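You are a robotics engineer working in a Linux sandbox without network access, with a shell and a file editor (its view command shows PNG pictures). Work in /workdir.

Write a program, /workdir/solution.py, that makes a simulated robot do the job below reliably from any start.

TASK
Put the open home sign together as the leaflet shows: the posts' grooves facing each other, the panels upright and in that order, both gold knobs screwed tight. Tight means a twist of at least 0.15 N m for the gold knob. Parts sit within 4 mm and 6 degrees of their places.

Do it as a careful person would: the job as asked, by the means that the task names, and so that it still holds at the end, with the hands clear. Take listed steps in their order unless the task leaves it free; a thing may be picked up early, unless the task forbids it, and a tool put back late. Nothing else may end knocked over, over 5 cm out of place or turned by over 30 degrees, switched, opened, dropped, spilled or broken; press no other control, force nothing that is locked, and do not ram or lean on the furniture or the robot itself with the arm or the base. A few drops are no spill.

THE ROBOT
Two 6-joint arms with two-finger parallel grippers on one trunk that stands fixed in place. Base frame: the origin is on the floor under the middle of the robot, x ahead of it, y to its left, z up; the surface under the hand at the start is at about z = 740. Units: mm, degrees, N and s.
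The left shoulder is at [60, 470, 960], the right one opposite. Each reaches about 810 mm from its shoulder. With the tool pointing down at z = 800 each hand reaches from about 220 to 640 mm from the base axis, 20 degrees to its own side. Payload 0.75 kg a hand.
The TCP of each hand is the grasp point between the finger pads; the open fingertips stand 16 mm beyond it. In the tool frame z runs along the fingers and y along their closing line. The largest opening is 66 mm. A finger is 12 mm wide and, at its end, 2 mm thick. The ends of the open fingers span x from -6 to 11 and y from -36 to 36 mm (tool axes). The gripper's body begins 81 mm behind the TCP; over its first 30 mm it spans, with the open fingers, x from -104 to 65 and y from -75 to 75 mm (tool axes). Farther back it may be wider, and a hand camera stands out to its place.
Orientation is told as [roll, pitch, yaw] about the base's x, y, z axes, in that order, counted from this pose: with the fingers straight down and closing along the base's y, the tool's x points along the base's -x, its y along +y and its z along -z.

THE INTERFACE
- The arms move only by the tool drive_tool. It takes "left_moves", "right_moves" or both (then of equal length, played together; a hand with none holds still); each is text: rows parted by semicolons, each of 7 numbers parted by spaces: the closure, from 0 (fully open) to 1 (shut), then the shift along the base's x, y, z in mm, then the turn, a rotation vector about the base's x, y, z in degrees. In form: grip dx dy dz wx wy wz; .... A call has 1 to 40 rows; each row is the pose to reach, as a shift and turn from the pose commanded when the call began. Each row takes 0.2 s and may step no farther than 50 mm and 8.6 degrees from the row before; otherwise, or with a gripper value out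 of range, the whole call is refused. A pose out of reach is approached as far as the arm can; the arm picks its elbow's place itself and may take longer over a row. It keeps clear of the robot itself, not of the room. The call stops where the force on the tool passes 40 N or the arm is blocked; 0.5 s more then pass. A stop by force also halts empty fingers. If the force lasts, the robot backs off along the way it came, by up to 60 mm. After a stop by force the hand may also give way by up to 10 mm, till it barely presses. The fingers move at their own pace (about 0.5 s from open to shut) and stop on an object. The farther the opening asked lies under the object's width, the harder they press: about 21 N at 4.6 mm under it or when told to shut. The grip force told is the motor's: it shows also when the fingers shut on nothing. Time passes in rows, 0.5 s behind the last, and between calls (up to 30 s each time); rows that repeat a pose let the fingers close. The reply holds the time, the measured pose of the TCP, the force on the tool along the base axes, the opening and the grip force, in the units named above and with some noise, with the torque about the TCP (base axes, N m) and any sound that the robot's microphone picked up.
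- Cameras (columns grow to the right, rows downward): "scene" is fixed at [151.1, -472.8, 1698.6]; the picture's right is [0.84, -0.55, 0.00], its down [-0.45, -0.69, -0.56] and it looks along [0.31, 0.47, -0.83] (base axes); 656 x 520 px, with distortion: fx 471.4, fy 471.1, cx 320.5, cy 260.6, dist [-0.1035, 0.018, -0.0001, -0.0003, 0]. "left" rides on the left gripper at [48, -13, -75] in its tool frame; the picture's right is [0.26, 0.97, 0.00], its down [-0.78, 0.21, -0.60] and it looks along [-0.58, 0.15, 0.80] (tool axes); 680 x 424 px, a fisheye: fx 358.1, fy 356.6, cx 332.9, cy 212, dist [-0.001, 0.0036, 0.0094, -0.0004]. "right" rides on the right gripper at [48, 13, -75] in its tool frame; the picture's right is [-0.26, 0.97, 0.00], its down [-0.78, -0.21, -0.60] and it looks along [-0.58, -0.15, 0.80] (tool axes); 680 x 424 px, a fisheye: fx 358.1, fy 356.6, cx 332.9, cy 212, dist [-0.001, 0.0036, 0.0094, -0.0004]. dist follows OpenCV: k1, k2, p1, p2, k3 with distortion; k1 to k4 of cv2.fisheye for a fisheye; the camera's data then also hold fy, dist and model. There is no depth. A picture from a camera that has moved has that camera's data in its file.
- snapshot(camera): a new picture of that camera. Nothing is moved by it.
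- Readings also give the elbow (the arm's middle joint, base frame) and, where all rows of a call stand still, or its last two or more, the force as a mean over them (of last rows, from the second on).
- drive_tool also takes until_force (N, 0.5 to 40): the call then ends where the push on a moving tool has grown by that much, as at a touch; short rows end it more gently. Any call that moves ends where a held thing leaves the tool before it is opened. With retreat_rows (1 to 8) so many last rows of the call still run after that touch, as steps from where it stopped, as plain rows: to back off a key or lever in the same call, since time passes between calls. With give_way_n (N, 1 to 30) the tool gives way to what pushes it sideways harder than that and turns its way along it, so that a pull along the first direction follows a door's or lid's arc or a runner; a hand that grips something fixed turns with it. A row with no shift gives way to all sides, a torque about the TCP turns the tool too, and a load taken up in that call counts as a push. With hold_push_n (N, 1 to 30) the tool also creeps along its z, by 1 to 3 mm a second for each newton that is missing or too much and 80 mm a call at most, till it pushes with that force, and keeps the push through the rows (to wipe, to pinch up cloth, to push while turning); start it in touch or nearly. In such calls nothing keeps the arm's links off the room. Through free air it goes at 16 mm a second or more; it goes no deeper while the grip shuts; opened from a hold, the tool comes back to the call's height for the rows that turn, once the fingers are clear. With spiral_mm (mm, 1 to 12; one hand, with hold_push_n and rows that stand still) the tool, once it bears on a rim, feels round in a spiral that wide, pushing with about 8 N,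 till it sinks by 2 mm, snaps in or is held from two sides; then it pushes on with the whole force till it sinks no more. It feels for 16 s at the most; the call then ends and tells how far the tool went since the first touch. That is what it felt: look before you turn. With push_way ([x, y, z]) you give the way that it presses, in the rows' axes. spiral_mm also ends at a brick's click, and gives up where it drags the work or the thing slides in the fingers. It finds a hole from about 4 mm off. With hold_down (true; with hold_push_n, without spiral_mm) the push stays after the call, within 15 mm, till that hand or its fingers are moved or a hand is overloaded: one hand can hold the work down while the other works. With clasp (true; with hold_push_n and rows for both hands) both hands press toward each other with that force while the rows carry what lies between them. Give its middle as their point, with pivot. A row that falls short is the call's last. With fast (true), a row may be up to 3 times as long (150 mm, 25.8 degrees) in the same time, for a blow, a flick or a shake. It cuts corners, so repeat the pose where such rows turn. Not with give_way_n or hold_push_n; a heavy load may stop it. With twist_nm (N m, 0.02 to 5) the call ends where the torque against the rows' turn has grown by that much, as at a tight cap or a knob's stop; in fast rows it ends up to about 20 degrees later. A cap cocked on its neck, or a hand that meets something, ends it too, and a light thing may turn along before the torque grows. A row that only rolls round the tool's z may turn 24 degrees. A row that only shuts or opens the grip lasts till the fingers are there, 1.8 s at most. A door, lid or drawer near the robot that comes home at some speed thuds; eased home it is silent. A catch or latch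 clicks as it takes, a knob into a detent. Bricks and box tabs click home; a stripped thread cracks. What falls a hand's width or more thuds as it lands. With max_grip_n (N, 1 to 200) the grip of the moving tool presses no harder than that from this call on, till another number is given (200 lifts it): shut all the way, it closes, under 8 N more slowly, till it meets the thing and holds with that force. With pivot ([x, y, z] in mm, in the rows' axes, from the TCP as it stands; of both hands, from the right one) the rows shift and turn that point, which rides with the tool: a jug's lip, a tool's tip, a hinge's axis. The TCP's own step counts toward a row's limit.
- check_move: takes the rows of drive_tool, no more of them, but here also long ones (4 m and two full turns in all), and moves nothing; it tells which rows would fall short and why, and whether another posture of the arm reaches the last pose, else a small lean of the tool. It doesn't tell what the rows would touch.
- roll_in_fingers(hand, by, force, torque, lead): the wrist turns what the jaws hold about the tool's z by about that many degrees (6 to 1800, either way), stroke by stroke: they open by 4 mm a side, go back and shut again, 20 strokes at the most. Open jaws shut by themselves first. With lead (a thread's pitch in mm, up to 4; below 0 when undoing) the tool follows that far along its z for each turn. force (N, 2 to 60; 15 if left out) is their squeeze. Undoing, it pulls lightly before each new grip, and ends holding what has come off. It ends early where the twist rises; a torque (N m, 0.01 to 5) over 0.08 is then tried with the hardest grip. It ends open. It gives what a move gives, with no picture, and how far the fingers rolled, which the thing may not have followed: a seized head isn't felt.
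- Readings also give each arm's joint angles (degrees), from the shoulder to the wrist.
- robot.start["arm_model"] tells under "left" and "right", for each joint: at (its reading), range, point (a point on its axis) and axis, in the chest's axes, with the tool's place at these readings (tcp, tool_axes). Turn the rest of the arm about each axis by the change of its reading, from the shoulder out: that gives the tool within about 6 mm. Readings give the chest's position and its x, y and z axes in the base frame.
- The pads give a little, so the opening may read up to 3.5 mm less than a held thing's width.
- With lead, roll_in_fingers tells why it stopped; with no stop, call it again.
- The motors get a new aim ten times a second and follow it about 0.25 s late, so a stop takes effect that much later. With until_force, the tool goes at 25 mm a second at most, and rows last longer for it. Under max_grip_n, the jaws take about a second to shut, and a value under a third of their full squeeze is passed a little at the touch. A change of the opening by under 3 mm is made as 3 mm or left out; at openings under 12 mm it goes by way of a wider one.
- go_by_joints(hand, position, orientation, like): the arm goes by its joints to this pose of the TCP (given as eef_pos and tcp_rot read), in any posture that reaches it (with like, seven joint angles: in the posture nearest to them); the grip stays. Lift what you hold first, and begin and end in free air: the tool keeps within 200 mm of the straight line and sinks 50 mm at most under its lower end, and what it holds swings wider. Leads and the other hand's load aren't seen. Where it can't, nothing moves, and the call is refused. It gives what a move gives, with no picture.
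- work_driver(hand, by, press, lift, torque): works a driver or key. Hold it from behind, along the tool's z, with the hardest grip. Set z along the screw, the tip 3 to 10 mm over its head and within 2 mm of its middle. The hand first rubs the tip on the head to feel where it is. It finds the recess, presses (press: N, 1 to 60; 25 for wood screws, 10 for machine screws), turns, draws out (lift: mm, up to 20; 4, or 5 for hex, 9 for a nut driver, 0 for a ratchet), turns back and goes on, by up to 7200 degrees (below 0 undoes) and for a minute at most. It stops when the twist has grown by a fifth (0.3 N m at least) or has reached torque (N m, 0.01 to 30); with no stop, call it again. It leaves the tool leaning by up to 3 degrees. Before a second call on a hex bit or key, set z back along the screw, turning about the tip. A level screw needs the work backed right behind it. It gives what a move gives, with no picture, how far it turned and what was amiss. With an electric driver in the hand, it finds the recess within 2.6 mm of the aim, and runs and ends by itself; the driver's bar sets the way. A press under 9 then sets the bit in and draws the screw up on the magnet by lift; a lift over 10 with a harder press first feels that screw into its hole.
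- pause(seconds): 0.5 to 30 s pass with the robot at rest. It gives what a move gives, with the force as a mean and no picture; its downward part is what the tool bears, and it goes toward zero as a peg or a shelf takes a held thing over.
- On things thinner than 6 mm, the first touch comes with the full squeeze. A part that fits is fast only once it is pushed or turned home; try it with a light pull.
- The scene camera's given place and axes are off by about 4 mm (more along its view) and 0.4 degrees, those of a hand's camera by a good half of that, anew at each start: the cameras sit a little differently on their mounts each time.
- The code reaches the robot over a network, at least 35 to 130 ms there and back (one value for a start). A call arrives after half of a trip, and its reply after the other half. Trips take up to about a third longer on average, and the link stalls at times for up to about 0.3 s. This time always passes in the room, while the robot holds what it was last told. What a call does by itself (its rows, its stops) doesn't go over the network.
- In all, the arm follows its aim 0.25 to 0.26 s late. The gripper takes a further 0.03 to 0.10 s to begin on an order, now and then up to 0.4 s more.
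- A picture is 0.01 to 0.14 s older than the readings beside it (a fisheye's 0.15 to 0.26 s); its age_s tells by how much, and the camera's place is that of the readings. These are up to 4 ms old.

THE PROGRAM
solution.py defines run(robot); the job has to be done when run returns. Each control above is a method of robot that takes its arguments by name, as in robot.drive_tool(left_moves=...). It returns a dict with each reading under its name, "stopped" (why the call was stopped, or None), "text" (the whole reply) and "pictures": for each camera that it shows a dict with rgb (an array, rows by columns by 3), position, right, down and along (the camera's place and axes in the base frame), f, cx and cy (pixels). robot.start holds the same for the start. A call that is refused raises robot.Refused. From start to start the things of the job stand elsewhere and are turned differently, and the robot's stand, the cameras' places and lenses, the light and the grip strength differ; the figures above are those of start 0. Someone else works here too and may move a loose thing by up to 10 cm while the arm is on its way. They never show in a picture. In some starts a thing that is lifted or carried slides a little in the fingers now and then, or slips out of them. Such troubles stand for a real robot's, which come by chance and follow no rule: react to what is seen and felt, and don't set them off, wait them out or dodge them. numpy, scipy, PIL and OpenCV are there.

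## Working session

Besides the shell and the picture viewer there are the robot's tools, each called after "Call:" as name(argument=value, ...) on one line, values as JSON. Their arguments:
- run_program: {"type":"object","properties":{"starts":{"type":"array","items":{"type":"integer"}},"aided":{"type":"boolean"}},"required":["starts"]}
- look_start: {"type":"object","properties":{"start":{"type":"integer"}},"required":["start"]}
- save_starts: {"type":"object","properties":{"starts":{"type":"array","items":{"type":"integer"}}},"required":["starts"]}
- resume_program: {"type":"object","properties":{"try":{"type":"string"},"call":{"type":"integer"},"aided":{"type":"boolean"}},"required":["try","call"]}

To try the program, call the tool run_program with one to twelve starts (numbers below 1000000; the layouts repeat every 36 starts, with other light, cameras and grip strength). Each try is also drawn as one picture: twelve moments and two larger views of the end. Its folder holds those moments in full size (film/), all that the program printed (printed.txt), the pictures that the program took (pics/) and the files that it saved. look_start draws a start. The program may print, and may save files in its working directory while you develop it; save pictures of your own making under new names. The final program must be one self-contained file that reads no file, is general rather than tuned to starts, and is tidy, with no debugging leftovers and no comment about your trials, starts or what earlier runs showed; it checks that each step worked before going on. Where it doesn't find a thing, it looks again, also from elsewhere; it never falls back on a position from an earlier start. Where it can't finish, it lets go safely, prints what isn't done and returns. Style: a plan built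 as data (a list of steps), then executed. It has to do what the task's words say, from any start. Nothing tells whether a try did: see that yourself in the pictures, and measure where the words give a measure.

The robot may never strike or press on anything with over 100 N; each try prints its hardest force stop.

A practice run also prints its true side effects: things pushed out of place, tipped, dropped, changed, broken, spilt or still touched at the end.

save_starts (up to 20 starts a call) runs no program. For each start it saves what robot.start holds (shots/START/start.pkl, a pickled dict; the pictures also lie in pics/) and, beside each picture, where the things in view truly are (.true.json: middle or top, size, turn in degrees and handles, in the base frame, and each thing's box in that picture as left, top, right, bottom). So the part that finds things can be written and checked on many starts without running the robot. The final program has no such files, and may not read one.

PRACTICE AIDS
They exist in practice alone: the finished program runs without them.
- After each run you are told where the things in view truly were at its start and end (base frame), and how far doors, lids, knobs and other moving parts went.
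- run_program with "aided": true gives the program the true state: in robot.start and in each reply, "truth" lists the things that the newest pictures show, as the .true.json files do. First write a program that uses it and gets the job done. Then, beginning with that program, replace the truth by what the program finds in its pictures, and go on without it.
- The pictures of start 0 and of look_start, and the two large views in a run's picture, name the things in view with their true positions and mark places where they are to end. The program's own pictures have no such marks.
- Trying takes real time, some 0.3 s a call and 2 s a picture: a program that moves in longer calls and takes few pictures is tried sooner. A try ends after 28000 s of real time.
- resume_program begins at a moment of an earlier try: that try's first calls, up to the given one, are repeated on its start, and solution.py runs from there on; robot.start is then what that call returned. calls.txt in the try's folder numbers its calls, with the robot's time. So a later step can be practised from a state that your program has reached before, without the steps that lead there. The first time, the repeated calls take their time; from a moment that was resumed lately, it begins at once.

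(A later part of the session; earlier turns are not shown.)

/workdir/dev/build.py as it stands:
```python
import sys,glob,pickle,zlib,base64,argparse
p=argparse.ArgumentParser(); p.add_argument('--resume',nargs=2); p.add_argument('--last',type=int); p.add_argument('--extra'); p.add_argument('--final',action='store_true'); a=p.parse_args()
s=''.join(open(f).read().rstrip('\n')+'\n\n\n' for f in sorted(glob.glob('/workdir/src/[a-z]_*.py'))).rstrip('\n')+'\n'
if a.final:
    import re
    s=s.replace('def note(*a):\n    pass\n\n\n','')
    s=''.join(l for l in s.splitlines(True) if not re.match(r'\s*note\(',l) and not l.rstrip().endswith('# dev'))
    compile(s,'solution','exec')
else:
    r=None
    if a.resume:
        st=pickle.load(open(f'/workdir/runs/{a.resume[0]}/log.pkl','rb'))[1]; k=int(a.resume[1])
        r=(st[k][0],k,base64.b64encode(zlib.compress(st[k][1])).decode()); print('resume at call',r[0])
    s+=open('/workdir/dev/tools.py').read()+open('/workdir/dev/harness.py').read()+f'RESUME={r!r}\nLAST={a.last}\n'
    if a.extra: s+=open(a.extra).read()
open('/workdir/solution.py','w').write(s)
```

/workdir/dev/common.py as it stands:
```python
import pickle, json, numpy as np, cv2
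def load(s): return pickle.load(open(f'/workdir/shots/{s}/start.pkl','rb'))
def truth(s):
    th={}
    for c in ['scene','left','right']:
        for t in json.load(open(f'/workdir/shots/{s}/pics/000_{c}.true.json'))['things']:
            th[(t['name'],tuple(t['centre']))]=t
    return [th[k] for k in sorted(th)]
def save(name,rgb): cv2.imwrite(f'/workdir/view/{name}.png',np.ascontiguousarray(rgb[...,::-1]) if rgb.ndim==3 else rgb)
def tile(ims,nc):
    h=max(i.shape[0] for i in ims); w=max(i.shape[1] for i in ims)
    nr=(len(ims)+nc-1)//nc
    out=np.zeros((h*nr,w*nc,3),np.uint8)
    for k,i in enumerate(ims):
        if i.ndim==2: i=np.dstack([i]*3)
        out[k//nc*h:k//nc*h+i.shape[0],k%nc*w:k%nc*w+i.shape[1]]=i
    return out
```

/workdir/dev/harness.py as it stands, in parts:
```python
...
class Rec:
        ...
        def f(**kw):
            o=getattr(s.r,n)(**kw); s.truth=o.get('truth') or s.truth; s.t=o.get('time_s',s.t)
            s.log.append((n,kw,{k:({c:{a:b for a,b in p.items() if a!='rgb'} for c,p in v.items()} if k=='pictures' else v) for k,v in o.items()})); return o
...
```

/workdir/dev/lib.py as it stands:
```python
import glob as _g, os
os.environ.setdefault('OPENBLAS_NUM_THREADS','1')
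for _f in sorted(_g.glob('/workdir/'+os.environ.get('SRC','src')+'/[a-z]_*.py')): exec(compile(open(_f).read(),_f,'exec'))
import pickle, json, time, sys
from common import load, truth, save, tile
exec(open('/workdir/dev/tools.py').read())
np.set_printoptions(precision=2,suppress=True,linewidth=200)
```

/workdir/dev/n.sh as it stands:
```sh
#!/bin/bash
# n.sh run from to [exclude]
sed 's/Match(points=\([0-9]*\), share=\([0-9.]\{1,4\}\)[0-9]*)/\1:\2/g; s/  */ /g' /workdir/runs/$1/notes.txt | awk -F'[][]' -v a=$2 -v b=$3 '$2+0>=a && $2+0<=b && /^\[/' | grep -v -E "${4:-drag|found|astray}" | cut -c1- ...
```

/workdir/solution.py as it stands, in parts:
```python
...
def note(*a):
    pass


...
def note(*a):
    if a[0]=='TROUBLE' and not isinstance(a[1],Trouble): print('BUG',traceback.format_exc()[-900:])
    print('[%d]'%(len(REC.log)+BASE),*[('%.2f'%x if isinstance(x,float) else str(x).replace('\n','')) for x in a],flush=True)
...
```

Call:
run_program(starts=[48,49,50,52,53,54,55,56,57,58,59,60], aided=true)

```text
start 48: the program ran to its end; ended at 2431 s after 1063 calls; force stops 0; side effects: none; picture: runs/031_start48/film.png
truly, at the start (base frame, mm): black sign foot middle [428.0, -85.0, 752.0], turned 177.0 degrees; white grooved post middle [335.0, 61.0, 833.0], turned -65.0 degrees; white grooved post middle [408.0, 95.0, 833.0], turned -65.0 degrees; white times panel middle [399.0, -430.0, 764.0], turned -77.0 degrees; blue sale panel middle [516.0, -403.0, 782.0], turned -77.0 degrees; red open home panel middle [458.0, -417.0, 766.0], turned -77.0 degrees; white top rail middle [444.0, 293.0, 746.0], turned -9.0 degrees; gold knob middle [509.0, -201.0, 754.0], turned -19.0 degrees; gold knob middle [605.0, -212.0, 754.0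], turned 58.0 degrees; post block middle [372.0, 78.0, 754.0], turned -65.0 degrees; panel stand middle [458.0, -417.0, 749.0], turned -77.0 degrees
truly, at the end (base frame, mm): black sign foot middle [361.0, -72.0, 752.0], turned 174.0 degrees; white grooved post middle [460.0, -83.0, 833.0], turned 173.0 degrees; white grooved post middle [261.0, -61.0, 833.0], turned -9.0 degrees; white times panel middle [361.0, -72.0, 780.0], turned -6.0 degrees; blue sale panel middle [361.0, -72.0, 830.0], turned -6.0 degrees; red open home panel middle [361.0, -72.0, 882.0], turned -6.0 degrees; white top rail middle [361.0, -72.0, 907.0], turned 174.0 degrees; gold knob middle [459.0, -83.0, 927.0], turned 147.0 degrees; gold knob middle [262.0, -61.0, 927.0], turned -90.0 degrees
ALL DONE | caught 2 moved 0 calls 1063 tows 1 trouble 4 bug 0

start 49: the program ran to its end; ended at 2595 s after 1105 calls; force stops 0; side effects: none; picture: runs/031_start49/film.png
truly, at the start (base frame, mm): black sign foot middle [403.0, -69.0, 752.0], turned -74.0 degrees; white grooved post middle [490.0, 164.0, 833.0], turned -77.0 degrees; white grooved post middle [568.0, 182.0, 833.0], turned -77.0 degrees; white times panel middle [312.0, -358.0, 764.0], turned -87.0 degrees; blue sale panel middle [431.0, -352.0, 782.0], turned -87.0 degrees; red open home panel middle [372.0, -355.0, 766.0], turned -87.0 degrees; white top rail middle [409.0, 338.0, 746.0], turned -30.0 degrees; gold knob middle [342.0, 165.0, 754.0], turned -180.0 degrees; gold knob middle [575.0, -145.0, 754.0], turned -13.0 degrees; panel stand middle [372.0, -355.0, 749.0], turned -87.0 degrees; post block middle [529.0, 173.0, 754.0], turned -77.0 degrees; sign leaflet middle [756.0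, -154.0, 873.0], turned -102.0 degrees
truly, at the end (base frame, mm): black sign foot middle [403.0, -69.0, 752.0], turned -74.0 degrees; white grooved post middle [376.0, 27.0, 833.0], turned -76.0 degrees; white grooved post middle [430.0, -165.0, 833.0], turned 103.0 degrees; white times panel middle [403.0, -69.0, 780.0], turned -74.0 degrees; blue sale panel middle [403.0, -69.0, 830.0], turned -74.0 degrees; red open home panel middle [403.0, -69.0, 882.0], turned -74.0 degrees; white top rail middle [403.0, -69.0, 907.0], turned 106.0 degrees; gold knob middle [376.0, 27.0, 927.0], turned 59.0 degrees; gold knob middle [430.0, -165.0, 927.0], turned -27.0 degrees
ALL DONE | caught 0 moved 0 calls 1105 tows 0 trouble 6 bug 0

start 50: the program ran to its end; ended at 2347 s after 1060 calls; force stops 0; side effects: none; picture: runs/031_start50/film.png
truly, at the start (base frame, mm): black sign foot middle [428.0, 37.0, 752.0], turned -176.0 degrees; white grooved post middle [444.0, 257.0, 833.0], turned -85.0 degrees; white grooved post middle [523.0, 264.0, 833.0], turned -85.0 degrees; white times panel middle [473.0, -259.0, 764.0], turned -105.0 degrees; blue sale panel middle [588.0, -291.0, 782.0], turned -105.0 degrees; red open home panel middle [531.0, -275.0, 766.0], turned -105.0 degrees; white top rail middle [490.0, 374.0, 746.0], turned -162.0 degrees; gold knob middle [503.0, -66.0, 754.0], turned 161.0 degrees; gold knob middle [403.0, 140.0, 754.0], turned -100.0 degrees; post block middle [484.0, 260.0, 754.0], turned -85.0 degrees; panel stand middle [531.0, -275.0, 749.0], turned -105.0 degrees
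truly, at the end (base frame, mm): black sign foot middle [326.0, -12.0, 752.0], turned -92.0 degrees; white grooved post middle [322.0, -112.0, 834.0], turned 86.0 degrees; white grooved post middle [329.0, 88.0, 834.0], turned -94.0 degrees; white times panel middle [325.0, -12.0, 780.0], turned -92.0 degrees; blue sale panel middle [325.0, -11.0, 830.0], turned -92.0 degrees; red open home panel middle [325.0, -11.0, 882.0], turned -92.0 degrees; white top rail middle [325.0, -12.0, 907.0], turned -92.0 degrees; gold knob middle [321.0, -111.0, 927.0], turned 90.0 degrees; gold knob middle [329.0, 88.0, 927.0], turned -34.0 degrees
ALL DONE | caught 0 moved 1 calls 1060 tows 4 trouble 4 bug 0

start 52: the program ran to its end; ended at 2234 s after 948 calls; force stops 0; side effects: none; picture: runs/031_start52/film.png
truly, at the start (base frame, mm): black sign foot middle [470.0, -35.0, 752.0], turned 115.0 degrees; white grooved post middle [321.0, 225.0, 833.0], turned -77.0 degrees; white grooved post middle [399.0, 243.0, 833.0], turned -77.0 degrees; white times panel middle [442.0, -337.0, 764.0], turned -67.0 degrees; blue sale panel middle [552.0, -290.0, 782.0], turned -67.0 degrees; red open home panel middle [497.0, -314.0, 766.0], turned -67.0 degrees; white top rail middle [527.0, 412.0, 746.0], turned 67.0 degrees; gold knob middle [300.0, -136.0, 754.0], turned -100.0 degrees; gold knob middle [364.0, -335.0, 754.0], turned -156.0 degrees; post block middle [360.0, 234.0, 754.0], turned -77.0 degrees; panel stand middle [497.0, -314.0, 749.0], turned -67.0 degrees
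truly, at the end (base frame, mm): black sign foot middle [359.0, -6.0, 752.0], turned 140.0 degrees; white grooved post middle [282.0, 57.0, 834.0], turned -42.0 degrees; white grooved post middle [435.0, -71.0, 834.0], turned 138.0 degrees; white times panel middle [359.0, -6.0, 780.0], turned -40.0 degrees; blue sale panel middle [359.0, -6.0, 830.0], turned -40.0 degrees; red open home panel middle [359.0, -7.0, 882.0], turned -40.0 degrees; white top rail middle [359.0, -7.0, 907.0], turned 140.0 degrees; gold knob middle [282.0, 57.0, 927.0], turned -24.0 degrees; gold knob middle [435.0, -71.0, 927.0], turned 12.0 degrees
ALL DONE | caught 2 moved 0 calls 948 tows 1 trouble 4 bug 0

start 53: the program ran to its end; ended at 2331 s after 1066 calls; force stops 0; side effects: none; picture: runs/031_start53/film.png
truly, at the start (base frame, mm): black sign foot middle [468.0, 13.0, 752.0], turned -158.0 degrees; white grooved post middle [470.0, 235.0, 833.0], turned -90.0 degrees; white grooved post middle [550.0, 235.0, 833.0], turned -90.0 degrees; white times panel middle [475.0, -304.0, 764.0], turned -76.0 degrees; blue sale panel middle [592.0, -276.0, 782.0], turned -76.0 degrees; red open home panel middle [534.0, -290.0, 766.0], turned -76.0 degrees; white top rail middle [507.0, 409.0, 746.0], turned -136.0 degrees; gold knob middle [360.0, 161.0, 754.0], turned -23.0 degrees; gold knob middle [566.0, 147.0, 754.0], turned 111.0 degrees; panel stand middle [534.0, -290.0, 749.0], turned -76.0 degrees; post block middle [510.0, 235.0, 754.0], turned -90.0 degrees
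truly, at the end (base frame, mm): black sign foot middle [370.0, -8.0, 752.0], turned -96.0 degrees; white grooved post middle [358.0, -107.0, 834.0], turned 82.0 degrees; white grooved post middle [381.0, 92.0, 833.0], turned -99.0 degrees; white times panel middle [370.0, -8.0, 780.0], turned -96.0 degrees; blue sale panel middle [369.0, -8.0, 830.0], turned -96.0 degrees; red open home panel middle [369.0, -8.0, 882.0], turned -96.0 degrees; white top rail middle [369.0, -7.0, 907.0], turned -96.0 degrees; gold knob middle [358.0, -107.0, 927.0], turned 131.0 degrees; gold knob middle [381.0, 92.0, 927.0], turned -143.0 degrees
ALL DONE | caught 0 moved 0 calls 1066 tows 3 trouble 4 bug 0

start 54: the program ran to its end; ended at 2254 s after 981 calls; force stops 0; side effects: none; picture: runs/031_start54/film.png
truly, at the start (base frame, mm): black sign foot middle [499.0, -71.0, 752.0], turned 83.0 degrees; white grooved post middle [439.0, 145.0, 833.0], turned -84.0 degrees; white grooved post middle [518.0, 154.0, 833.0], turned -84.0 degrees; white times panel middle [376.0, -450.0, 764.0], turned -61.0 degrees; blue sale panel middle [481.0, -392.0, 782.0], turned -61.0 degrees; red open home panel middle [428.0, -421.0, 766.0], turned -61.0 degrees; white top rail middle [501.0, 319.0, 746.0], turned -42.0 degrees; gold knob middle [347.0, 0.0, 754.0], turned -131.0 degrees; gold knob middle [337.0, -90.0, 754.0], turned 138.0 degrees; post block middle [478.0, 149.0, 754.0], turned -84.0 degrees; panel stand middle [428.0, -421.0, 749.0], turned -61.0 degrees
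truly, at the end (base frame, mm): black sign foot middle [318.0, -52.0, 752.0], turned 95.0 degrees; white grooved post middle [326.0, -151.0, 834.0], turned 93.0 degrees; white grooved post middle [309.0, 48.0, 833.0], turned -87.0 degrees; white times panel middle [318.0, -52.0, 780.0], turned -85.0 degrees; blue sale panel middle [318.0, -52.0, 830.0], turned -85.0 degrees; red open home panel middle [318.0, -51.0, 882.0], turned -85.0 degrees; white top rail middle [318.0, -52.0, 907.0], turned -85.0 degrees; gold knob middle [309.0, 48.0, 927.0], turned -48.0 degrees; gold knob middle [326.0, -151.0, 928.0], turned 79.0 degrees
ALL DONE | caught 0 moved 0 calls 981 tows 2 trouble 4 bug 0

start 55: the program ran to its end; ended at 2368 s after 1053 calls; force stops 0; side effects: none; picture: runs/031_start55/film.png
truly, at the start (base frame, mm): black sign foot middle [576.0, 63.0, 752.0], turned -93.0 degrees; white grooved post middle [489.0, 291.0, 833.0], turned -101.0 degrees; white grooved post middle [568.0, 275.0, 833.0], turned -101.0 degrees; white times panel middle [430.0, -160.0, 764.0], turned -116.0 degrees; blue sale panel middle [538.0, -213.0, 782.0], turned -116.0 degrees; red open home panel middle [484.0, -187.0, 766.0], turned -116.0 degrees; white top rail middle [459.0, 465.0, 746.0], turned -114.0 degrees; gold knob middle [437.0, 115.0, 754.0], turned -87.0 degrees; gold knob middle [487.0, 153.0, 754.0], turned 164.0 degrees; post block middle [529.0, 283.0, 754.0], turned -101.0 degrees; panel stand middle [484.0, -187.0, 749.0], turned -116.0 degrees
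truly, at the end (base frame, mm): black sign foot middle [392.0, 59.0, 752.0], turned -90.0 degrees; white grooved post middle [392.0, -41.0, 833.0], turned 89.0 degrees; white grooved post middle [392.0, 159.0, 833.0], turned -92.0 degrees; white times panel middle [392.0, 59.0, 780.0], turned -90.0 degrees; blue sale panel middle [392.0, 60.0, 830.0], turned -90.0 degrees; red open home panel middle [392.0, 60.0, 882.0], turned -90.0 degrees; white top rail middle [392.0, 59.0, 907.0], turned 90.0 degrees; gold knob middle [392.0, -41.0, 927.0], turned 125.0 degrees; gold knob middle [392.0, 159.0, 927.0], turned -111.0 degrees
ALL DONE | caught 1 moved 0 calls 1053 tows 3 trouble 4 bug 0

start 56: the program ran to its end; ended at 2607 s after 1076 calls; force stops 0; side effects: none; picture: runs/031_start56/film.png
truly, at the start (base frame, mm): black sign foot middle [454.0, 31.0, 752.0], turned 7.0 degrees; white grooved post middle [330.0, 183.0, 833.0], turned -102.0 degrees; white grooved post middle [408.0, 166.0, 833.0], turned -102.0 degrees; white times panel middle [495.0, -236.0, 764.0], turned -109.0 degrees; blue sale panel middle [609.0, -276.0, 782.0], turned -109.0 degrees; red open home panel middle [552.0, -256.0, 766.0], turned -109.0 degrees; white top rail middle [581.0, 478.0, 746.0], turned -71.0 degrees; gold knob middle [296.0, -158.0, 754.0], turned 78.0 degrees; gold knob middle [495.0, 162.0, 754.0], turned -111.0 degrees; post block middle [369.0, 174.0, 754.0], turned -102.0 degrees; panel stand middle [552.0, -256.0, 749.0], turned -109.0 degrees
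truly, at the end (base frame, mm): black sign foot middle [324.0, -53.0, 752.0], turned 81.0 degrees; white grooved post middle [340.0, 46.0, 833.0], turned -101.0 degrees; white times panel middle [324.0, -53.0, 780.0], turned -99.0 degrees; blue sale panel middle [325.0, -53.0, 830.0], turned -99.0 degrees; red open home panel middle [325.0, -53.0, 882.0], turned -99.0 degrees; white top rail middle [324.0, -52.0, 907.0], turned 81.0 degrees; gold knob middle [340.0, 46.0, 927.0], turned -13.0 degrees
ALL DONE | caught 0 moved 0 calls 1076 tows 3 trouble 5 bug 0

start 57: the program ran to its end; ended at 2418 s after 1061 calls; force stops 0; side effects: none; picture: runs/031_start57/film.png
truly, at the start (base frame, mm): black sign foot middle [404.0, -59.0, 752.0], turned -127.0 degrees; white grooved post middle [470.0, 160.0, 833.0], turned -62.0 degrees; white grooved post middle [541.0, 197.0, 833.0], turned -62.0 degrees; white times panel middle [436.0, -452.0, 764.0], turned -64.0 degrees; blue sale panel middle [544.0, -399.0, 782.0], turned -64.0 degrees; red open home panel middle [490.0, -425.0, 766.0], turned -64.0 degrees; white top rail middle [487.0, 334.0, 746.0], turned 12.0 degrees; gold knob middle [573.0, -103.0, 754.0], turned -132.0 degrees; gold knob middle [385.0, -250.0, 754.0], turned 66.0 degrees; post block middle [505.0, 178.0, 754.0], turned -62.0 degrees; panel stand middle [490.0, -425.0, 749.0], turned -64.0 degrees
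truly, at the end (base frame, mm): black sign foot middle [344.0, -25.0, 752.0], turned -100.0 degrees; white grooved post middle [326.0, -123.0, 833.0], turned 80.0 degrees; white grooved post middle [361.0, 74.0, 833.0], turned -100.0 degrees; white times panel middle [344.0, -25.0, 780.0], turned -100.0 degrees; blue sale panel middle [344.0, -25.0, 830.0], turned -100.0 degrees; red open home panel middle [344.0, -25.0, 882.0], turned -100.0 degrees; white top rail middle [344.0, -25.0, 907.0], turned 80.0 degrees; gold knob middle [361.0, 74.0, 927.0], turned -71.0 degrees; gold knob middle [326.0, -123.0, 927.0], turned -103.0 degrees
ALL DONE | caught 1 moved 0 calls 1061 tows 1 trouble 4 bug 0

start 58: the program ran to its end; ended at 2232 s after 989 calls; force stops 0; side effects: none; picture: runs/031_start58/film.png
truly, at the start (base frame, mm): black sign foot middle [465.0, -62.0, 752.0], turned 64.0 degrees; white grooved post middle [426.0, 194.0, 833.0], turned -97.0 degrees; white grooved post middle [506.0, 185.0, 833.0], turned -97.0 degrees; white times panel middle [422.0, -357.0, 764.0], turned -107.0 degrees; blue sale panel middle [536.0, -392.0, 782.0], turned -107.0 degrees; red open home panel middle [479.0, -374.0, 766.0], turned -107.0 degrees; white top rail middle [347.0, 329.0, 746.0], turned 153.0 degrees; gold knob middle [264.0, 135.0, 754.0], turned -104.0 degrees; gold knob middle [333.0, -351.0, 754.0], turned -26.0 degrees; post block middle [466.0, 190.0, 754.0], turned -97.0 degrees; panel stand middle [479.0, -374.0, 749.0], turned -107.0 degrees; sign leaflet middle [763.0, -62.0, 873.0], turned -88.0 degrees
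truly, at the end (base frame, mm): black sign foot middle [364.0, -11.0, 752.0], turned 58.0 degrees; white grooved post middle [311.0, -96.0, 833.0], turned 57.0 degrees; white grooved post middle [417.0, 73.0, 833.0], turned -124.0 degrees; white times panel middle [364.0, -11.0, 780.0], turned -122.0 degrees; blue sale panel middle [363.0, -12.0, 830.0], turned -122.0 degrees; red open home panel middle [363.0, -11.0, 882.0], turned -122.0 degrees; white top rail middle [364.0, -12.0, 907.0], turned -122.0 degrees; gold knob middle [417.0, 73.0, 927.0], turned 153.0 degrees; gold knob middle [311.0, -96.0, 927.0], turned -3.0 degrees
ALL DONE | caught 1 moved 0 calls 989 tows 2 trouble 5 bug 0

start 59: the program ran to its end; ended at 2311 s after 1023 calls; force stops 0; side effects: none; picture: runs/031_start59/film.png
truly, at the start (base frame, mm): black sign foot middle [488.0, 89.0, 752.0], turned 144.0 degrees; white grooved post middle [337.0, 303.0, 833.0], turned -94.0 degrees; white grooved post middle [416.0, 297.0, 833.0], turned -94.0 degrees; white times panel middle [419.0, -246.0, 764.0], turned -93.0 degrees; blue sale panel middle [539.0, -252.0, 782.0], turned -93.0 degrees; red open home panel middle [479.0, -249.0, 766.0], turned -93.0 degrees; white top rail middle [432.0, 420.0, 746.0], turned -22.0 degrees; gold knob middle [370.0, -115.0, 754.0], turned 106.0 degrees; gold knob middle [310.0, 156.0, 754.0], turned -97.0 degrees; post block middle [377.0, 300.0, 754.0], turned -94.0 degrees; panel stand middle [479.0, -249.0, 749.0], turned -93.0 degrees; sign leaflet middle [757.0, 149.0, 873.0], turned -93.0 degrees
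truly, at the end (base frame, mm): black sign foot middle [341.0, 71.0, 752.0], turned 108.0 degrees; white grooved post middle [310.0, 166.0, 834.0], turned -74.0 degrees; white grooved post middle [373.0, -24.0, 834.0], turned 106.0 degrees; white times panel middle [341.0, 71.0, 780.0], turned -72.0 degrees; blue sale panel middle [341.0, 71.0, 830.0], turned -72.0 degrees; white top rail middle [341.0, 71.0, 907.0], turned -71.0 degrees; gold knob middle [372.0, -24.0, 927.0], turned -10.0 degrees; gold knob middle [310.0, 166.0, 927.0], turned -25.0 degrees
ALL DONE | caught 4 moved 0 calls 1023 tows 2 trouble 4 bug 0

start 60: the program ran to its end; ended at 2455 s after 1111 calls; force stops 0; side effects: none; picture: runs/031_start60/film.png
truly, at the start (base frame, mm): black sign foot middle [417.0, -191.0, 752.0], turned -13.0 degrees; white grooved post middle [390.0, 51.0, 833.0], turned -112.0 degrees; white grooved post middle [465.0, 22.0, 833.0], turned -112.0 degrees; white times panel middle [484.0, -438.0, 764.0], turned -68.0 degrees; blue sale panel middle [595.0, -393.0, 782.0], turned -68.0 degrees; red open home panel middle [539.0, -415.0, 766.0], turned -68.0 degrees; white top rail middle [462.0, 307.0, 746.0], turned 8.0 degrees; gold knob middle [566.0, -18.0, 754.0], turned -172.0 degrees; gold knob middle [603.0, -190.0, 754.0], turned -75.0 degrees; post block middle [428.0, 36.0, 754.0], turned -112.0 degrees; panel stand middle [539.0, -415.0, 749.0], turned -68.0 degrees; sign leaflet middle [812.0, -209.0, 873.0], turned -82.0 degrees
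truly, at the end (base frame, mm): black sign foot middle [417.0, -191.0, 752.0], turned -13.0 degrees; white grooved post middle [320.0, -168.0, 834.0], turned -16.0 degrees; white grooved post middle [514.0, -215.0, 833.0], turned 164.0 degrees; white times panel middle [416.0, -191.0, 780.0], turned -13.0 degrees; blue sale panel middle [416.0, -191.0, 830.0], turned -13.0 degrees; red open home panel middle [416.0, -191.0, 882.0], turned -13.0 degrees; white top rail middle [417.0, -192.0, 907.0], turned 167.0 degrees; gold knob middle [320.0, -168.0, 927.0], turned 3.0 degrees; gold knob middle [514.0, -215.0, 927.0], turned 92.0 degrees
ALL DONE | caught 1 moved 0 calls 1111 tows 0 trouble 7 bug 0
```

```bash
cd /workdir; for n in 48 49 50 52 55 56 57 58 59 60; do echo == $n; grep -E "TROUBLE|CAUGHT|MOVED|SLID|ASIDE" runs/031_start$n/notes.txt | grep -v -E "FAKE|foot has been" | sed 's/  */ /g' | cut -c1-130; done; cd dev; python - <<'E'
from lib import *
import glob
ims=[]
for n in (56,59):
    fs=sorted(glob.glob(f'/workdir/runs/031_start{n}/film/*')); print([f.split('/')[-1] for f in fs][-4:])
    im=cv2.imread(f'/workdir/runs/031_start{n}/film.png')[...,::-1]; print(im.shape); ims.append(im[int(im.shape[0]*.58):])
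save('s',cv2.resize(np.vstack(ims),None,fx=.8,fy=.8,interpolation=cv2.INTER_AREA))
E
```

```text
== 48
[627] CAUGHT rail
[754] CAUGHT first knob
== 49
[705] TROUBLE the second knob doesn't stand
[735] TROUBLE the left arm stopped: stopped in row 5 (left hand): the held thing left the tool; the commanded pose is now the meas
== 50
[166] MOVED first knob
== 52
[342] CAUGHT blue panel
[360] CAUGHT blue panel
== 55
[563] CAUGHT red panel
== 56
[31] TROUBLE the camera of the right arm doesn't find the table's things
== 57
[339] CAUGHT second post
== 58
[234] CAUGHT first post
[684] TROUBLE the first knob is not to be seen
== 59
[301] CAUGHT white panel
[319] CAUGHT white panel
[337] CAUGHT white panel
[354] CAUGHT white panel
[708] SLID first knob 5.18
== 60
[413] CAUGHT blue panel
[438] TROUBLE can't see how the blue panel lies to its place
[466] TROUBLE can't see how the blue panel lies to its place
[494] TROUBLE can't see how the blue panel lies to its place
['08_1758s.png', '09_1874s.png', '10_2308s.png', '11_2607s.png']
(1000, 1280, 3)
['08_1311s.png', '09_1540s.png', '10_1900s.png', '11_2311s.png']
(1000, 1280, 3)
```

View /workdir/view/s.png

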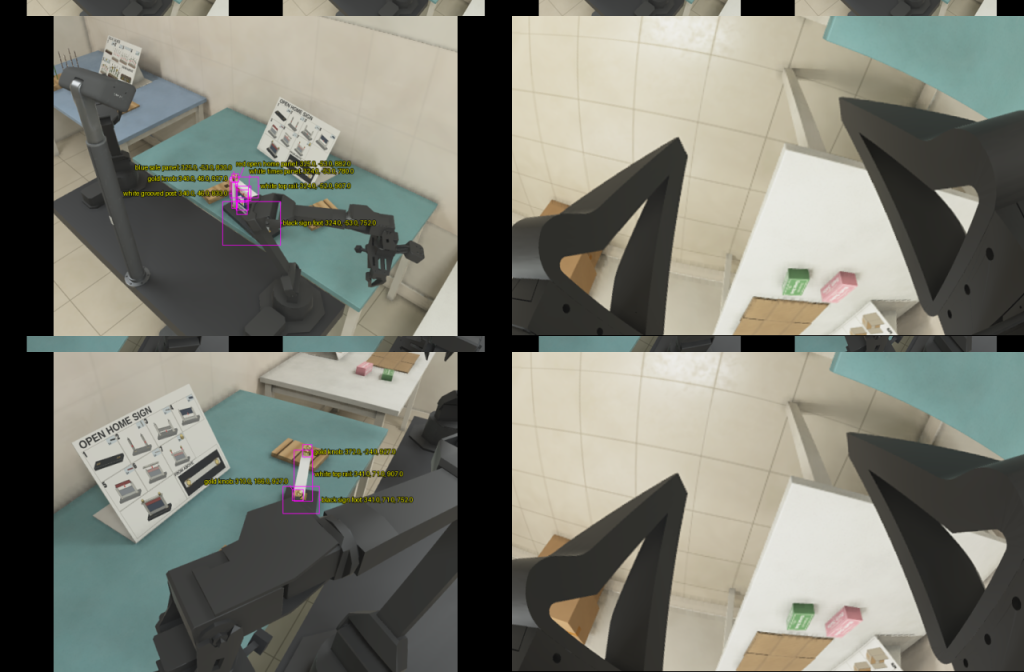

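```bash
cd /workdir; bash dev/n.sh 031_start60 365 540 "jolted|found" | grep -v err | cut -c1-110 | awk '/view/{v=v" "$(NF-1)":"$NF; next} {if(v)print "   views",v; v=""; print}'; bash dev/n.sh 031_start49 660 780 "jolted|view|postures" | cut -c1-150; bash dev/n.sh 031_start59 255 400 "jolted|view|err|found|astray" | cut -c1-110
```

```text
   views  True:0.84 False:0.64 True:0.74
[374] astray left [first post] seen 10
   views  True:0.60
[374] TROUBLE FAKE
   views  True:1.15
[386] astray left [blue panel] seen 7
   views  False:1.03 True:1.37
[392] astray left [blue panel] seen 6
   views  False:1.34 True:1.35
[398] astray left [blue panel] seen 6
   views  False:1.34 True:1.44 False:0.74
[409] aimed [[-0.5 -0. 0.6] [-0.8 -0.1 0.4]] [ 0. -0. 0.]
[412] stuck -11.36 [ 3.6 0.7 6.8 0.1 -1. 0.1]
[413] CAUGHT blue panel
   views  True:1.10
[420] astray left [blue panel] seen 6
   views  False:0.99 True:1.18
[426] astray left [blue panel] seen 7
   views  False:1.17
[429] astray left [blue panel] seen 6
   views  False:6.12 True:1.36 True:0.83
[438] astray left [blue panel] seen 6
   views  False:0.83
[438] TROUBLE can't see how the blue panel lies to its place
[442] astray right [blue panel] seen 3
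   views  True:1.30 True:1.09
[451] astray left [blue panel] seen 8
   views  False:1.04
[454] astray left [blue panel] seen 7
   views  False:1.03 False:1.44
[460] astray left [blue panel] seen 6
   views  False:1.44 True:1.51
[466] astray left [blue panel] seen 6
   views  False:1.51
[466] TROUBLE can't see how the blue panel lies to its place
[470] astray right [blue panel] seen 3
   views  True:1.76
[476] astray left [blue panel] seen 5
   views  False:1.59 False:1.80 False:0.89 True:1.33 False:0.82
[491] astray left [blue panel] seen 7
   views  False:6.14 False:1.13
[494] TROUBLE can't see how the blue panel lies to its place
[498] astray right [blue panel] seen 3
   views  False:1.59 False:0.85 False:1.74 True:0.88
[513] astray left [blue panel] seen 7
   views  False:0.88
[516] astray left [blue panel] seen 8
   views  False:0.88 True:1.21 False:0.69
[526] aimed [[ 0.3 -0.2 0.4] [ 0.6 -0. 0.4]] [ 0. -0. 0.]
[532] sunk [[ 1.2 0.2 -0.6] [ 1.3 0.2 -0.6]]
[540] placed blue panel True 1.29 [-0.4 0.5 -1.3 -0.4 0.6 -0. ] []
[661] right err 0.2,0.0,0.8 zspan 25.3/33 True
[664] right err -0.2,-0.9,0.0 zspan 25.2/34 True
[678] right second knob 0.80 right arm tilt 42.00 [ 557. -196.1 751.5] [-0.4 -0.9 0. ] [ 580. -120. 740.] [0. 0. 1.]
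[685] last look second knob True 0.30
[688] gripped second knob 22.10 1.18 lean 0.00
[691] right err -0.6,-0.7,0.2 zspan 25.1/33 True
[695] right err 0.2,-0.9,0.2 zspan 29.9/31 True
[705] FORGET second knob
[705] TROUBLE the second knob doesn't stand
[712] found second knob 0.91 False
[719] move first knob 0.23 left arm True tilt 0.00 [ 0. 0. 17.5] [371.9 29.6 912.8]
[728] last look first knob True 0.20
[731] gripped first knob 22.10 0.85 lean 0.00
[734] left err -1.4,0.4,0.6 zspan 29.2/30 True
[734] astray left [foot] seen 2
[735] TROUBLE the left arm stopped: stopped in row 5 (left hand): the held thing left the tool; the commanded pose is now the measured one
[735] FORGET first knob
[742] found first knob 0.99 False
[754] right first knob 0.17 left arm tilt 52.00 [349.9 187.6 751.5] [-0.6 -0.8 -0. ] [340. 180. 740.] [0. 0. 1.]
[761] last look first knob True 0.51
[764] gripped first knob 22.10 0.46 lean 0.00
[767] left err -0.9,0.5,0.3 zspan 25.6/33 True
[770] left err -0.9,0.8,0.2 zspan 29.1/30 True
[770] astray left [block] seen 2
[264] gripped white panel 4.00 1.32 lean 0.00
[280] TROUBLE FAKE
[298] aimed [[-0.5 -0.3 -0.8] [-0.2 -0.3 -0. ]] [ 0. -0. 0.]
[300] stuck -7.05 [ 2.2 1.1 4.8 0.3 -0.6 -0.2]
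[301] CAUGHT white panel
[316] aimed [[ 0.5 0.5 0.2] [ 0.5 0.5 -0.2]] [-0. -0. 0.]
[318] stuck -7.30 [ 1.8 1.2 4.5 0.3 -0.7 -0. ]
[319] CAUGHT white panel
[333] aimed [[-0.2 0.8 1.2] [ 0.2 0.8 0.3]] [0.1 0.7 0. ]
[336] stuck -11.59 [ 3.5 2.4 7.8 0.9 -0.9 -0.4]
[337] CAUGHT white panel
[351] aimed [[ 0.2 -0.9 0. ] [ 0.5 -0.9 0.3]] [ 0.4 -0.6 0. ]
[353] stuck -7.35 [ 1.9 0.9 4.2 0.2 -0.5 -0.1]
[354] CAUGHT white panel
[370] aimed [[-0.8 -0.5 -0.5] [-1.2 -0.5 -0.2]] [-0.7 0.1 0. ]
[376] sunk [[-0.1 0.7 1. ] [ 1. 0.6 0.7]]
[384] placed white panel True 0.43 [-0. 0.5 -0.4 0.2 -0.2 0. ] []
[390] move white panel 2.33 right arm True tilt 30.00 [-25.8 0. 31.6] [341.9 71. 763.7]
```

```bash
cd /workdir; python dev/build.py --final; python dev/lint.py solution.py; cp solution.py final_032.py.txt; grep -c "note(" solution.py; python -c "import solution; print(len(solution.PLAN))"; sed -n '/^# -* the plan/,$p' solution.py; grep -n "^\s*#" solution.py | grep -v -- "-----" | cut -c1-150
```

```text
unused top ['run', '_']
stored only set()
0
15
# ---------------------------------------------------------------- the plan

# A step with parts is repeated till that many of that kind sit in the sign; the others are done once.
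Step = namedtuple("Step", "words action arguments kind count", defaults=((), None, 1))

PLAN = [
    Step("find the parts", survey),
    Step("find the posts' grooves", find_grooves),
    Step("set the foot within reach", site_foot),
    Step("lay the rail and the knobs ready", lay_ready),
    Step("stand the first post in the foot", add_post, (), "post", 1),
    Step("stand the second post in the foot", add_post, (), "post", 2),
    Step("lay ready what the posts were in the way of", lay_ready),
    Step("slide in the white panel", add_panel, ["white panel"], "white panel"),
    Step("slide in the blue panel", add_panel, ["blue panel"], "blue panel"),
    Step("slide in the red panel", add_panel, ["red panel"], "red panel"),
    Step("lay the rail on the posts", add_rail, (), "rail"),
    Step("screw the first knob tight", add_knob, (), "knob", 1),
    Step("screw the second knob tight", add_knob, (), "knob", 2),
    Step("check that all sits in its place", check_sign),
    Step("take the hands clear", fold_arms),
]


def perform(cell, step):
    """Does one step, recovering from a few mishaps. True once it is done."""
    mishaps, upset = 0, False
    for _ in range(14):
        try:
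            if upset or (cell.table and any(thing.kind in HANDLING for thing in cell.missing())):
                recover(cell)
            upset = False
            step.action(cell, *step.arguments)
            if step.kind is None or sum(thing.seated for thing in cell.known() if thing.kind == step.kind) >= step.count:
                return True
        except Exception as trouble:
            print(f"Trouble while trying to {step.words}: {trouble}")
            mishaps, upset = mishaps + 1, True
            if mishaps > 4:
                break
    return False


def give_up(cell):
    """Leaves things safe: a held part goes back, or else on the table, and the arms fold."""
    for action, *arguments in [(empty_hands,), (empty_hands, True), (fold_arms,)]:
        try:
            action(cell, *arguments)
        except Exception as trouble:
            print(f"Trouble while letting go: {trouble}")


def run(robot):
    cell = Cell(robot)
    for done, step in enumerate(PLAN):
        if not perform(cell, step):
            give_up(cell)
            print("Not done: " + "; ".join(step.words for step in PLAN[done:]))
            return
    print("The sign is put together.")
492:# Mean and deviation of log(green / red), log(blue / green) and log(green), counted from the table's.
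505:# A top face may glare, which makes it look white.
1277:# How else a fallen part may rest: a knob on its side, the rail with one end on something. With the poses go
1278:# their doubt in mm and degrees, and the degrees by which two of them count as distinct.
1490:# Width between the fingers, and their opening on the way in and out.
1499:# A panel in the stand, and a knob on its stud, bear being held at this slant.
2714:# A step with parts is repeated till that many of that kind sit in the sign; the others are done once.
```

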